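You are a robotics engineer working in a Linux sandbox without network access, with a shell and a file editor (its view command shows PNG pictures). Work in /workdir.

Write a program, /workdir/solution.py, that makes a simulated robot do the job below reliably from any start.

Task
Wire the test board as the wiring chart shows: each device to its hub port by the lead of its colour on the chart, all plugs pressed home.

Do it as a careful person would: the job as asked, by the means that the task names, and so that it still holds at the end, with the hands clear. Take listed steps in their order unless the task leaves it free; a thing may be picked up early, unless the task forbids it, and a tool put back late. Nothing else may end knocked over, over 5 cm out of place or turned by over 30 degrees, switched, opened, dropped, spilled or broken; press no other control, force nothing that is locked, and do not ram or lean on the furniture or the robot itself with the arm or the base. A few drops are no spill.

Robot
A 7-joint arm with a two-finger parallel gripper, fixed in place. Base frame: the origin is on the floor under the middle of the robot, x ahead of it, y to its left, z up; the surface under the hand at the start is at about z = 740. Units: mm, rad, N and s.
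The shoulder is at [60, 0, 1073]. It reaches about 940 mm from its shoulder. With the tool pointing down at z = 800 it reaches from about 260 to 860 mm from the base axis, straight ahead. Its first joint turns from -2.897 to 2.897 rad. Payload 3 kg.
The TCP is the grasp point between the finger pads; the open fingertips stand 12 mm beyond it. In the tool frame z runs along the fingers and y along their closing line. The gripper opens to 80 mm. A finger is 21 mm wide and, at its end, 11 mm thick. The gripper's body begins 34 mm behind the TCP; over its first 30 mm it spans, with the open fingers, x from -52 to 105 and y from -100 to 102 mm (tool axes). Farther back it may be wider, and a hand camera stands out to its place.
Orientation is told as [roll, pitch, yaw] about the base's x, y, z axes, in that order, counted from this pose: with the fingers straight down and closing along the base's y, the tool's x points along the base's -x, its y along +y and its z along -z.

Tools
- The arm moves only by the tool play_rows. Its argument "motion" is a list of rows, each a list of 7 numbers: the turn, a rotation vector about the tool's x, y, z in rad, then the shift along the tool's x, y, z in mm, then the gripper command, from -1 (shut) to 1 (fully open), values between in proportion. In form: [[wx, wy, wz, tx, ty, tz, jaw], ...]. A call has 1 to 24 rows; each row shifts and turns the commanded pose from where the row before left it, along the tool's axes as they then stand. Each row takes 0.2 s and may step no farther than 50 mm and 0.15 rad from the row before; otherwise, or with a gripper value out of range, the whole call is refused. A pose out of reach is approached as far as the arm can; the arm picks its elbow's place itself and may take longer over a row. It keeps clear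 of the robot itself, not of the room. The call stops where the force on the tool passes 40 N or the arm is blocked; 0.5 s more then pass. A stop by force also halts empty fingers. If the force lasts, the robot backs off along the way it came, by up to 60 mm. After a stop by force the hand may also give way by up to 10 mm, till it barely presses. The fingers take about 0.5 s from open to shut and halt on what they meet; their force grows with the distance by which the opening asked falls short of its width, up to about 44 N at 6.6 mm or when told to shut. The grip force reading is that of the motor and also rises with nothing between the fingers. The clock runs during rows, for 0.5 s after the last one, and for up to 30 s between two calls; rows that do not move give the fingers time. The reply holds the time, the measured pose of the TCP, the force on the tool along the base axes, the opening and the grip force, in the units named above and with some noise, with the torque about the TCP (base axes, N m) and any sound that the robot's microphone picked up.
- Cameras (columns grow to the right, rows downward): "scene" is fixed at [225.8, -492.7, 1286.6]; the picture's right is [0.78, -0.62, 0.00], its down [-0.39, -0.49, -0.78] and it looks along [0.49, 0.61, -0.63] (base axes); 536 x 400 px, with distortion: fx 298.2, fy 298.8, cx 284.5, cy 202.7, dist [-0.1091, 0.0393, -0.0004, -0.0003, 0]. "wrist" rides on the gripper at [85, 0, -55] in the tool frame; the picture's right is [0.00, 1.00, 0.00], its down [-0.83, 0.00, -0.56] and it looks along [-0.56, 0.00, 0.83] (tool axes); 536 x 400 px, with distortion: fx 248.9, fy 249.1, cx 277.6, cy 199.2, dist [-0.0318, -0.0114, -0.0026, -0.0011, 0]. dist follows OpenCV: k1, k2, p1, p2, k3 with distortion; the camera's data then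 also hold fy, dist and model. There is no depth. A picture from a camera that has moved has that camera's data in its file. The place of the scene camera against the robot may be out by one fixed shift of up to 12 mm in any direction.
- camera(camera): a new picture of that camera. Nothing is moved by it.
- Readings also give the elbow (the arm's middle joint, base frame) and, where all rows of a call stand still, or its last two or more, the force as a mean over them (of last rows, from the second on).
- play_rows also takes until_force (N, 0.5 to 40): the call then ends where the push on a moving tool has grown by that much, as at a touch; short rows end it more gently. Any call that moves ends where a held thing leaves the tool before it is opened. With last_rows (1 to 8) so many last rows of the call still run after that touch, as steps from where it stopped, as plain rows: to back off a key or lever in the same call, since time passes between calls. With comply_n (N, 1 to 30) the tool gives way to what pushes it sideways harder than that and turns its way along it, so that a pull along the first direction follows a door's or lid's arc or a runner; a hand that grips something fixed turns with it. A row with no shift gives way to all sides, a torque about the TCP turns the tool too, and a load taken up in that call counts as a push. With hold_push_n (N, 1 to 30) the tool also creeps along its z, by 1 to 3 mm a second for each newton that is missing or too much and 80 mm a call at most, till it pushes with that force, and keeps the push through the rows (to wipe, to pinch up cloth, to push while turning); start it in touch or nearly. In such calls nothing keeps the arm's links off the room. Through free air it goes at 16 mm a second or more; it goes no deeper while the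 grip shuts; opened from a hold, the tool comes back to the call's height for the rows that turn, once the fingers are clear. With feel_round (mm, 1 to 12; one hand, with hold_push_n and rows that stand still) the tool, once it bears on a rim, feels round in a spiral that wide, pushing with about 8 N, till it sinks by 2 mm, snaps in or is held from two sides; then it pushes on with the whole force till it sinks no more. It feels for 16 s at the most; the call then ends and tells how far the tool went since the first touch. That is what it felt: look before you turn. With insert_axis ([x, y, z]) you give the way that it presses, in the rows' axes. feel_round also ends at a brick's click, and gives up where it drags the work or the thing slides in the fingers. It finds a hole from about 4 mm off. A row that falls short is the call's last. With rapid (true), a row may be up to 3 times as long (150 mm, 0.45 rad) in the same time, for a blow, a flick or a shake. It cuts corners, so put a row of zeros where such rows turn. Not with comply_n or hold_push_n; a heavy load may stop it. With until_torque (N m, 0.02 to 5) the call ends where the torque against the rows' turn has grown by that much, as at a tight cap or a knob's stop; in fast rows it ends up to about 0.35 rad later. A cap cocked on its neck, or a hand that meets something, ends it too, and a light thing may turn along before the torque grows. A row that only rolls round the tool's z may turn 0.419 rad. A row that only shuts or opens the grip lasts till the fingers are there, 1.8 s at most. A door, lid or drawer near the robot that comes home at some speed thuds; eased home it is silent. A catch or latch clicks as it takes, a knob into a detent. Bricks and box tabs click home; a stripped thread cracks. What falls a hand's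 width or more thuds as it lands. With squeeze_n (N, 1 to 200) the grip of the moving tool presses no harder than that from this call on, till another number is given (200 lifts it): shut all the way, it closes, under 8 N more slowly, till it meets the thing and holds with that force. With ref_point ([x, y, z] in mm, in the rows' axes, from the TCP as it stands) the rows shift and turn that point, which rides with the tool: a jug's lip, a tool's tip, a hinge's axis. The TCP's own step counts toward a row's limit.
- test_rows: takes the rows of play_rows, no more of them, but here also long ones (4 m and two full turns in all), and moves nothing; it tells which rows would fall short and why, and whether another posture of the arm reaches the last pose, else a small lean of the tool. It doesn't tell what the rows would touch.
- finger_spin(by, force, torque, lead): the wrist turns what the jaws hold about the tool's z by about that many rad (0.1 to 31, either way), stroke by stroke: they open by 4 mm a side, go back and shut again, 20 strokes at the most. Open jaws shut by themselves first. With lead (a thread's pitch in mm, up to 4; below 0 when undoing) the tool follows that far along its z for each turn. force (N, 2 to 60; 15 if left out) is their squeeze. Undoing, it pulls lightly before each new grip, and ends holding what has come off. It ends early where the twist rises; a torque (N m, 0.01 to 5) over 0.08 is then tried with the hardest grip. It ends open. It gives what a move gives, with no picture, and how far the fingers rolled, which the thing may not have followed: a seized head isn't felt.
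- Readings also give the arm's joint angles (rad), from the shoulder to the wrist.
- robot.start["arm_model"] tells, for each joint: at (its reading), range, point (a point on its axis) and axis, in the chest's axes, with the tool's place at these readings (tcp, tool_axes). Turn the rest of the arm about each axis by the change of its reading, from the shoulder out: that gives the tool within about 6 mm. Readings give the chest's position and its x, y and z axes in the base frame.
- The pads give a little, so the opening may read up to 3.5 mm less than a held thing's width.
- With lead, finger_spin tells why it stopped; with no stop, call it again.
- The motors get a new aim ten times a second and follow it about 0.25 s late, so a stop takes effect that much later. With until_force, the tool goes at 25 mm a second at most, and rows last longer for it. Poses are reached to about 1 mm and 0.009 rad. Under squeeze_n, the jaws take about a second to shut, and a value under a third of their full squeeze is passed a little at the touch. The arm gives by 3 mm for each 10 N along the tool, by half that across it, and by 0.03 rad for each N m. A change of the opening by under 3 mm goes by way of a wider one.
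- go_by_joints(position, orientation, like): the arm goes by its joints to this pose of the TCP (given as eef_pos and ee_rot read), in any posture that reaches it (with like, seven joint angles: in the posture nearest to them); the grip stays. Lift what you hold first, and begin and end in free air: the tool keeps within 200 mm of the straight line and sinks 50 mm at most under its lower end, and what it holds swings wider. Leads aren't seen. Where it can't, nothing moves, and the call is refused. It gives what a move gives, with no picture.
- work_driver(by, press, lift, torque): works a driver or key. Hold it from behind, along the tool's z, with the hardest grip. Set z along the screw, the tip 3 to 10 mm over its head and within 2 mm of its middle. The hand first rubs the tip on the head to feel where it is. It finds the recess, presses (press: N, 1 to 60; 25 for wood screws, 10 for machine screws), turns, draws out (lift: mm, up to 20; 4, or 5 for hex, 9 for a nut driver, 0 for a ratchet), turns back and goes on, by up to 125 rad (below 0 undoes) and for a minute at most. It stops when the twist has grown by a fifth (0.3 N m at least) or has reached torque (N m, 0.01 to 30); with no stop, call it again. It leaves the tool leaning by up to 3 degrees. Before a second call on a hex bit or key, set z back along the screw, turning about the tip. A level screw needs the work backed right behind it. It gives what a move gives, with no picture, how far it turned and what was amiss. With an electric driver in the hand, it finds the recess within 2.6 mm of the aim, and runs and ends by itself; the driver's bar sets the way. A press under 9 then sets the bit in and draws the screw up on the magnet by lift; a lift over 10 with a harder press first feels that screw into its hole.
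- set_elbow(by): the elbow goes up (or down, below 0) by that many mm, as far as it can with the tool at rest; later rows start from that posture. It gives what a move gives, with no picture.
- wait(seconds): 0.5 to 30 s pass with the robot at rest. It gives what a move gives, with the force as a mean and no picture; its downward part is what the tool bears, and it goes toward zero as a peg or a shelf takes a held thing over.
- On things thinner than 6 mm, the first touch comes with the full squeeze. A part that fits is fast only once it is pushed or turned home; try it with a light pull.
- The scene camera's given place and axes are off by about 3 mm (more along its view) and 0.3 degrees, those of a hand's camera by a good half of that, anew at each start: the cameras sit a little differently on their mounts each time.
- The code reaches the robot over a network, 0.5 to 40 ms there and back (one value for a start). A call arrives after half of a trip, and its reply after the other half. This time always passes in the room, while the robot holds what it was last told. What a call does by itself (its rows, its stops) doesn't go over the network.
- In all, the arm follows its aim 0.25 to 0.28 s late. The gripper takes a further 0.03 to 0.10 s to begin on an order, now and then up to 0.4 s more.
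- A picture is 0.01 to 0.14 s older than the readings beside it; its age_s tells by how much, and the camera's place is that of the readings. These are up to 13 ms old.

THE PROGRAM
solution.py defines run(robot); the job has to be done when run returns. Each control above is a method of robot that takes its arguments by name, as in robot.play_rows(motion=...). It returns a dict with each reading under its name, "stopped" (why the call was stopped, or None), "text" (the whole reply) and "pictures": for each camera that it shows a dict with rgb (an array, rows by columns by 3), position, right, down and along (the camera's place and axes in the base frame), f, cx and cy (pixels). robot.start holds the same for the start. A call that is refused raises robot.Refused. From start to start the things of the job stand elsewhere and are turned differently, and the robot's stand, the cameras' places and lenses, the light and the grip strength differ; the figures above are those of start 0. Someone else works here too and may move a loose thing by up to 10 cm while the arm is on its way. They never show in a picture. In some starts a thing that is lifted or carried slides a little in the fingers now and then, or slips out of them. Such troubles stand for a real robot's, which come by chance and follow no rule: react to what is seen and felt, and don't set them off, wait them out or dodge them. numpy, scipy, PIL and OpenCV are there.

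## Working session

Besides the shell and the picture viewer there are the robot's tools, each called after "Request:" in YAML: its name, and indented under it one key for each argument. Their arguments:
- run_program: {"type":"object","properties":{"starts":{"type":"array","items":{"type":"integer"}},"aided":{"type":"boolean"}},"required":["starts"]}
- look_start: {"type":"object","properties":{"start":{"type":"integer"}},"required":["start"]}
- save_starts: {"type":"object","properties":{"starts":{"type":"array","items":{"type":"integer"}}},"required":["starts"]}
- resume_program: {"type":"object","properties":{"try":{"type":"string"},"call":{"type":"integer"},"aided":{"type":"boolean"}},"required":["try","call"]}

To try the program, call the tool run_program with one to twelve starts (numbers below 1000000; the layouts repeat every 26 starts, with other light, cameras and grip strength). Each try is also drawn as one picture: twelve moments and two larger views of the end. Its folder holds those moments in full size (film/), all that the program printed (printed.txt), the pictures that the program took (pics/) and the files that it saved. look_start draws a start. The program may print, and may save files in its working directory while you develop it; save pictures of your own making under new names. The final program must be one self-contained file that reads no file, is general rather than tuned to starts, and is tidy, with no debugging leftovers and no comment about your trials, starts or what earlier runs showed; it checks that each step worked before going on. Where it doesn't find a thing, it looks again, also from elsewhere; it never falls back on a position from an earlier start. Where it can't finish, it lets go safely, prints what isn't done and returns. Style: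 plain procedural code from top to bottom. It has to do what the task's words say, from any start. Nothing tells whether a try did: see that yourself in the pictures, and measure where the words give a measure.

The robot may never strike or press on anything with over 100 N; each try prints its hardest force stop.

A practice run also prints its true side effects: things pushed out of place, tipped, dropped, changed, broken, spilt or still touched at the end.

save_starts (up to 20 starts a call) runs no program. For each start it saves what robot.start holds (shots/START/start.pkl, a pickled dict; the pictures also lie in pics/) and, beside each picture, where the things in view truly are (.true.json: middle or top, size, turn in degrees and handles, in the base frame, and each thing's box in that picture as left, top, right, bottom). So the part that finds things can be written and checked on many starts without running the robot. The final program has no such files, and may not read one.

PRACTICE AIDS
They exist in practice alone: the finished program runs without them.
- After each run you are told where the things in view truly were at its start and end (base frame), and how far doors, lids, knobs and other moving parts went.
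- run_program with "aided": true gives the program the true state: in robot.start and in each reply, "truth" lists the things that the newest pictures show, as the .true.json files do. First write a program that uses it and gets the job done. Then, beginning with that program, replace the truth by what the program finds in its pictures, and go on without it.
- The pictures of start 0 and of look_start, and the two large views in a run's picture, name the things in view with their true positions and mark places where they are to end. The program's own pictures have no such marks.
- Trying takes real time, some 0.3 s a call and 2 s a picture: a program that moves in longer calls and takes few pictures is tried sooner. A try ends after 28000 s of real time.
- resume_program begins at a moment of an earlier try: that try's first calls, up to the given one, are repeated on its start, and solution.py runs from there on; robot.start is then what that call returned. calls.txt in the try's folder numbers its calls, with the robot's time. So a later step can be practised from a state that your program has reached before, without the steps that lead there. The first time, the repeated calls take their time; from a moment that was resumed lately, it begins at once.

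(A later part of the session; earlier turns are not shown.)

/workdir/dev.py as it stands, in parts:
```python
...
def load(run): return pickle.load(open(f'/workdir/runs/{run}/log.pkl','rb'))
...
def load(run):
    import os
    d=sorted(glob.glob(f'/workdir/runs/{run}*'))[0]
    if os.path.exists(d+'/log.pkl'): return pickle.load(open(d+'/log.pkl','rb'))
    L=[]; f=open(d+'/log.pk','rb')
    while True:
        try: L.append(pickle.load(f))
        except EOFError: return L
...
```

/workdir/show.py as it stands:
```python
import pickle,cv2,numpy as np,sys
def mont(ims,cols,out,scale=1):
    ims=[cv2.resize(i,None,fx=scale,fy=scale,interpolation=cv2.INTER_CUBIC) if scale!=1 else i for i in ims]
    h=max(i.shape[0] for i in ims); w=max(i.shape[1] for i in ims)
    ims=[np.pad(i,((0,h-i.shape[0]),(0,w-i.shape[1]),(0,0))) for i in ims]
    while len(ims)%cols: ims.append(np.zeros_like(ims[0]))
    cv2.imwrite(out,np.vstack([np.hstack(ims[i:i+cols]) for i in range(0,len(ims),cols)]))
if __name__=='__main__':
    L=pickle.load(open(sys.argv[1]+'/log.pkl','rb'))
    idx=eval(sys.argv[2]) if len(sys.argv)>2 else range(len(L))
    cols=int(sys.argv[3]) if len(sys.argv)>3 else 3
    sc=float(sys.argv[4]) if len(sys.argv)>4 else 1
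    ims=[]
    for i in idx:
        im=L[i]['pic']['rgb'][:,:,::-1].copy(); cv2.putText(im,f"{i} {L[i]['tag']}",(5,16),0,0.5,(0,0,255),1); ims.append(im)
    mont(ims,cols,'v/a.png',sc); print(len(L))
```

```bash
cd /workdir && python3 - <<'E'
import glob,cv2,json,numpy as np
from show import mont
ims=[]
for d in sum((sorted(glob.glob(f'runs/{r}_*')) for r in ('032','033','034','039')),[]):
    fs=sorted(glob.glob(d+'/pics/*_wrist.png'),key=lambda f:int(f.split('/')[-1].split('_')[0]))
    P=[(f,json.load(open(f[:-3]+'json'))['position']) for f in fs]
    s=[x for x in P if abs(x[1][2]-1090)<4][-2:]
    f=min(s,key=lambda x:x[1][0]-x[1][1])[0]
    c=cv2.imread(f)[::-1,::-1][20:330,0:200].copy(); cv2.putText(c,d.split('start')[1],(110,300),0,0.7,(0,0,255),2); ims.append(c)
mont(ims,13,'v/a.png',0.7)
E
cmp solution.py final_b.py && echo same; grep -nE "#" solution.py | grep -v -- "-----" | cut -c1-140
```

```text
same
14:# The board's frame: u to the right, v to the back, h up from the table; mm.
21:# A plug, along its axis from its middle.
24:SEATED = 52.0           # height of its middle when it sits home
25:HOME = 1.0              # by how much it may be seen higher
26:PINCHING = 2.5          # seen higher by this much though pressed, it may have a cable under it
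28:GRIP_PITCH = 48.0       # of the plug against the tool's x, for plugging in
29:LEAD_SPAN = 400.0       # from plug to plug of a loose lead
30:TETHER_SPAN = 280.0     # from a seated plug to the other one on the table
31:TOW_SPAN = 530.0        # from a plug that is to be towed off the board to where the other one is drawn
32:# Ways of the plug's tip to a hole: straight down, then ways that push a cable off it to the front or to the back.
36:LINE_TINTS = ((0.7, -0.1), (0.12, -0.4), (-0.35, 0.35), (0, 0))   # log of red and of blue over green, for COLOURS
41:# Camera places in the board's frame: u, v, h, the tool's lean and its turn.
481:PATCHES = (marks_at((-12, -8, -4, 0, 3), (-4.2, 0, 4.2), 6.9),  # coloured body
482:           marks_at((-18, -22, -26, -31), (0,)),              # neck and cable
483:           marks_at((8.5, 13), (-4.2, 0, 4.2), 7.4),          # metal ring
484:           marks_at((-10, -4, 2, 10), (-10.5, 10.5)),         # beside the body
485:           marks_at((-22, -27), (-7, 7)),                     # beside the neck
486:           np.vstack([marks_at((22,), (-6.5, 6.5)), marks_at((31, 35), (0,))]))   # beyond the ring
```

View /workdir/v/a.png

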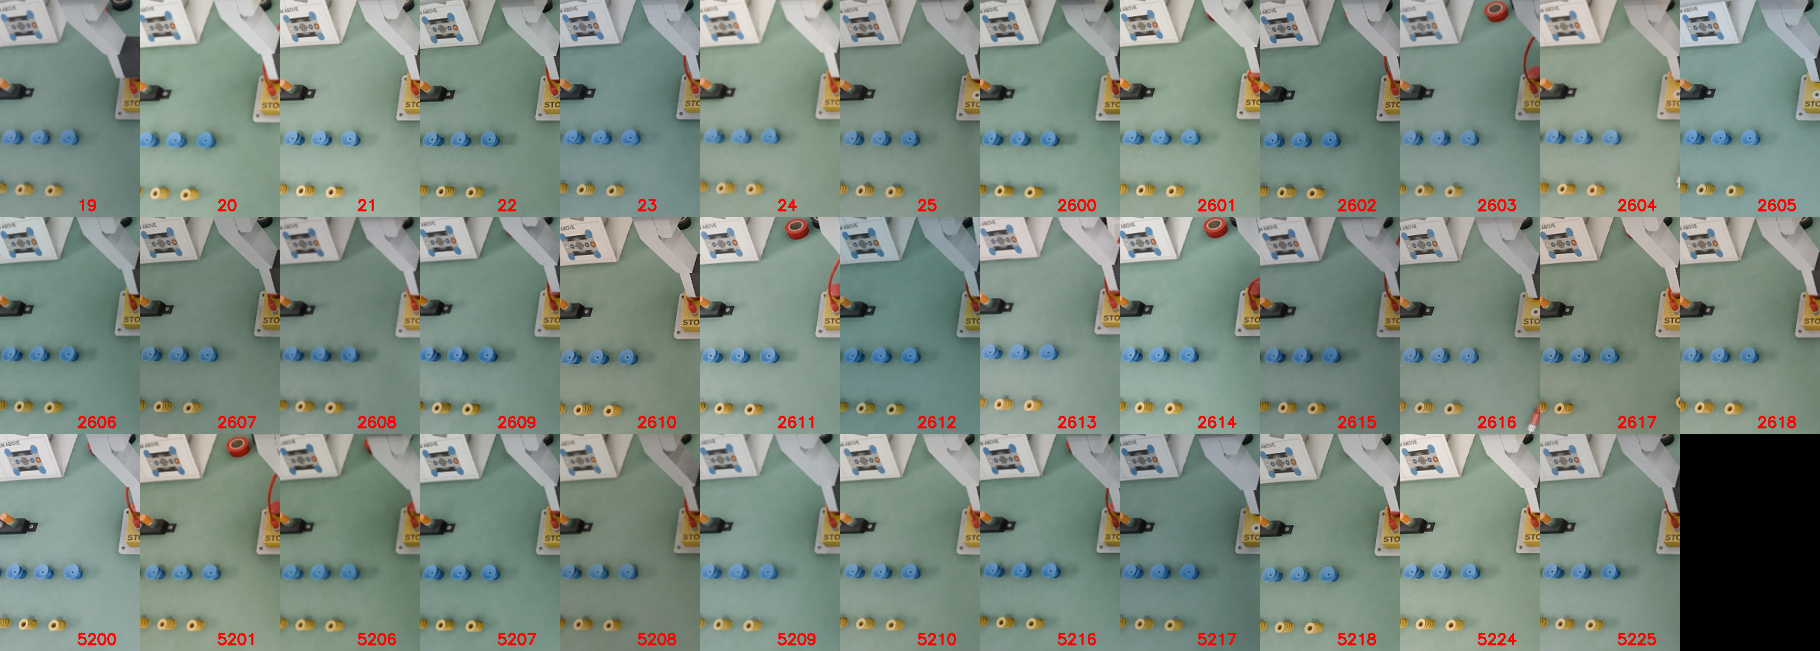

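```bash
cd /workdir && cmp solution.py final_b.py && echo identical && python3 -m py_compile solution.py && echo compiles && wc -l solution.py && grep -nE "open\(|truth|pickle|np\.load|imread|imwrite" solution.py; echo "grep done"
```

```text
identical
compiles
1279 solution.py
grep done
```

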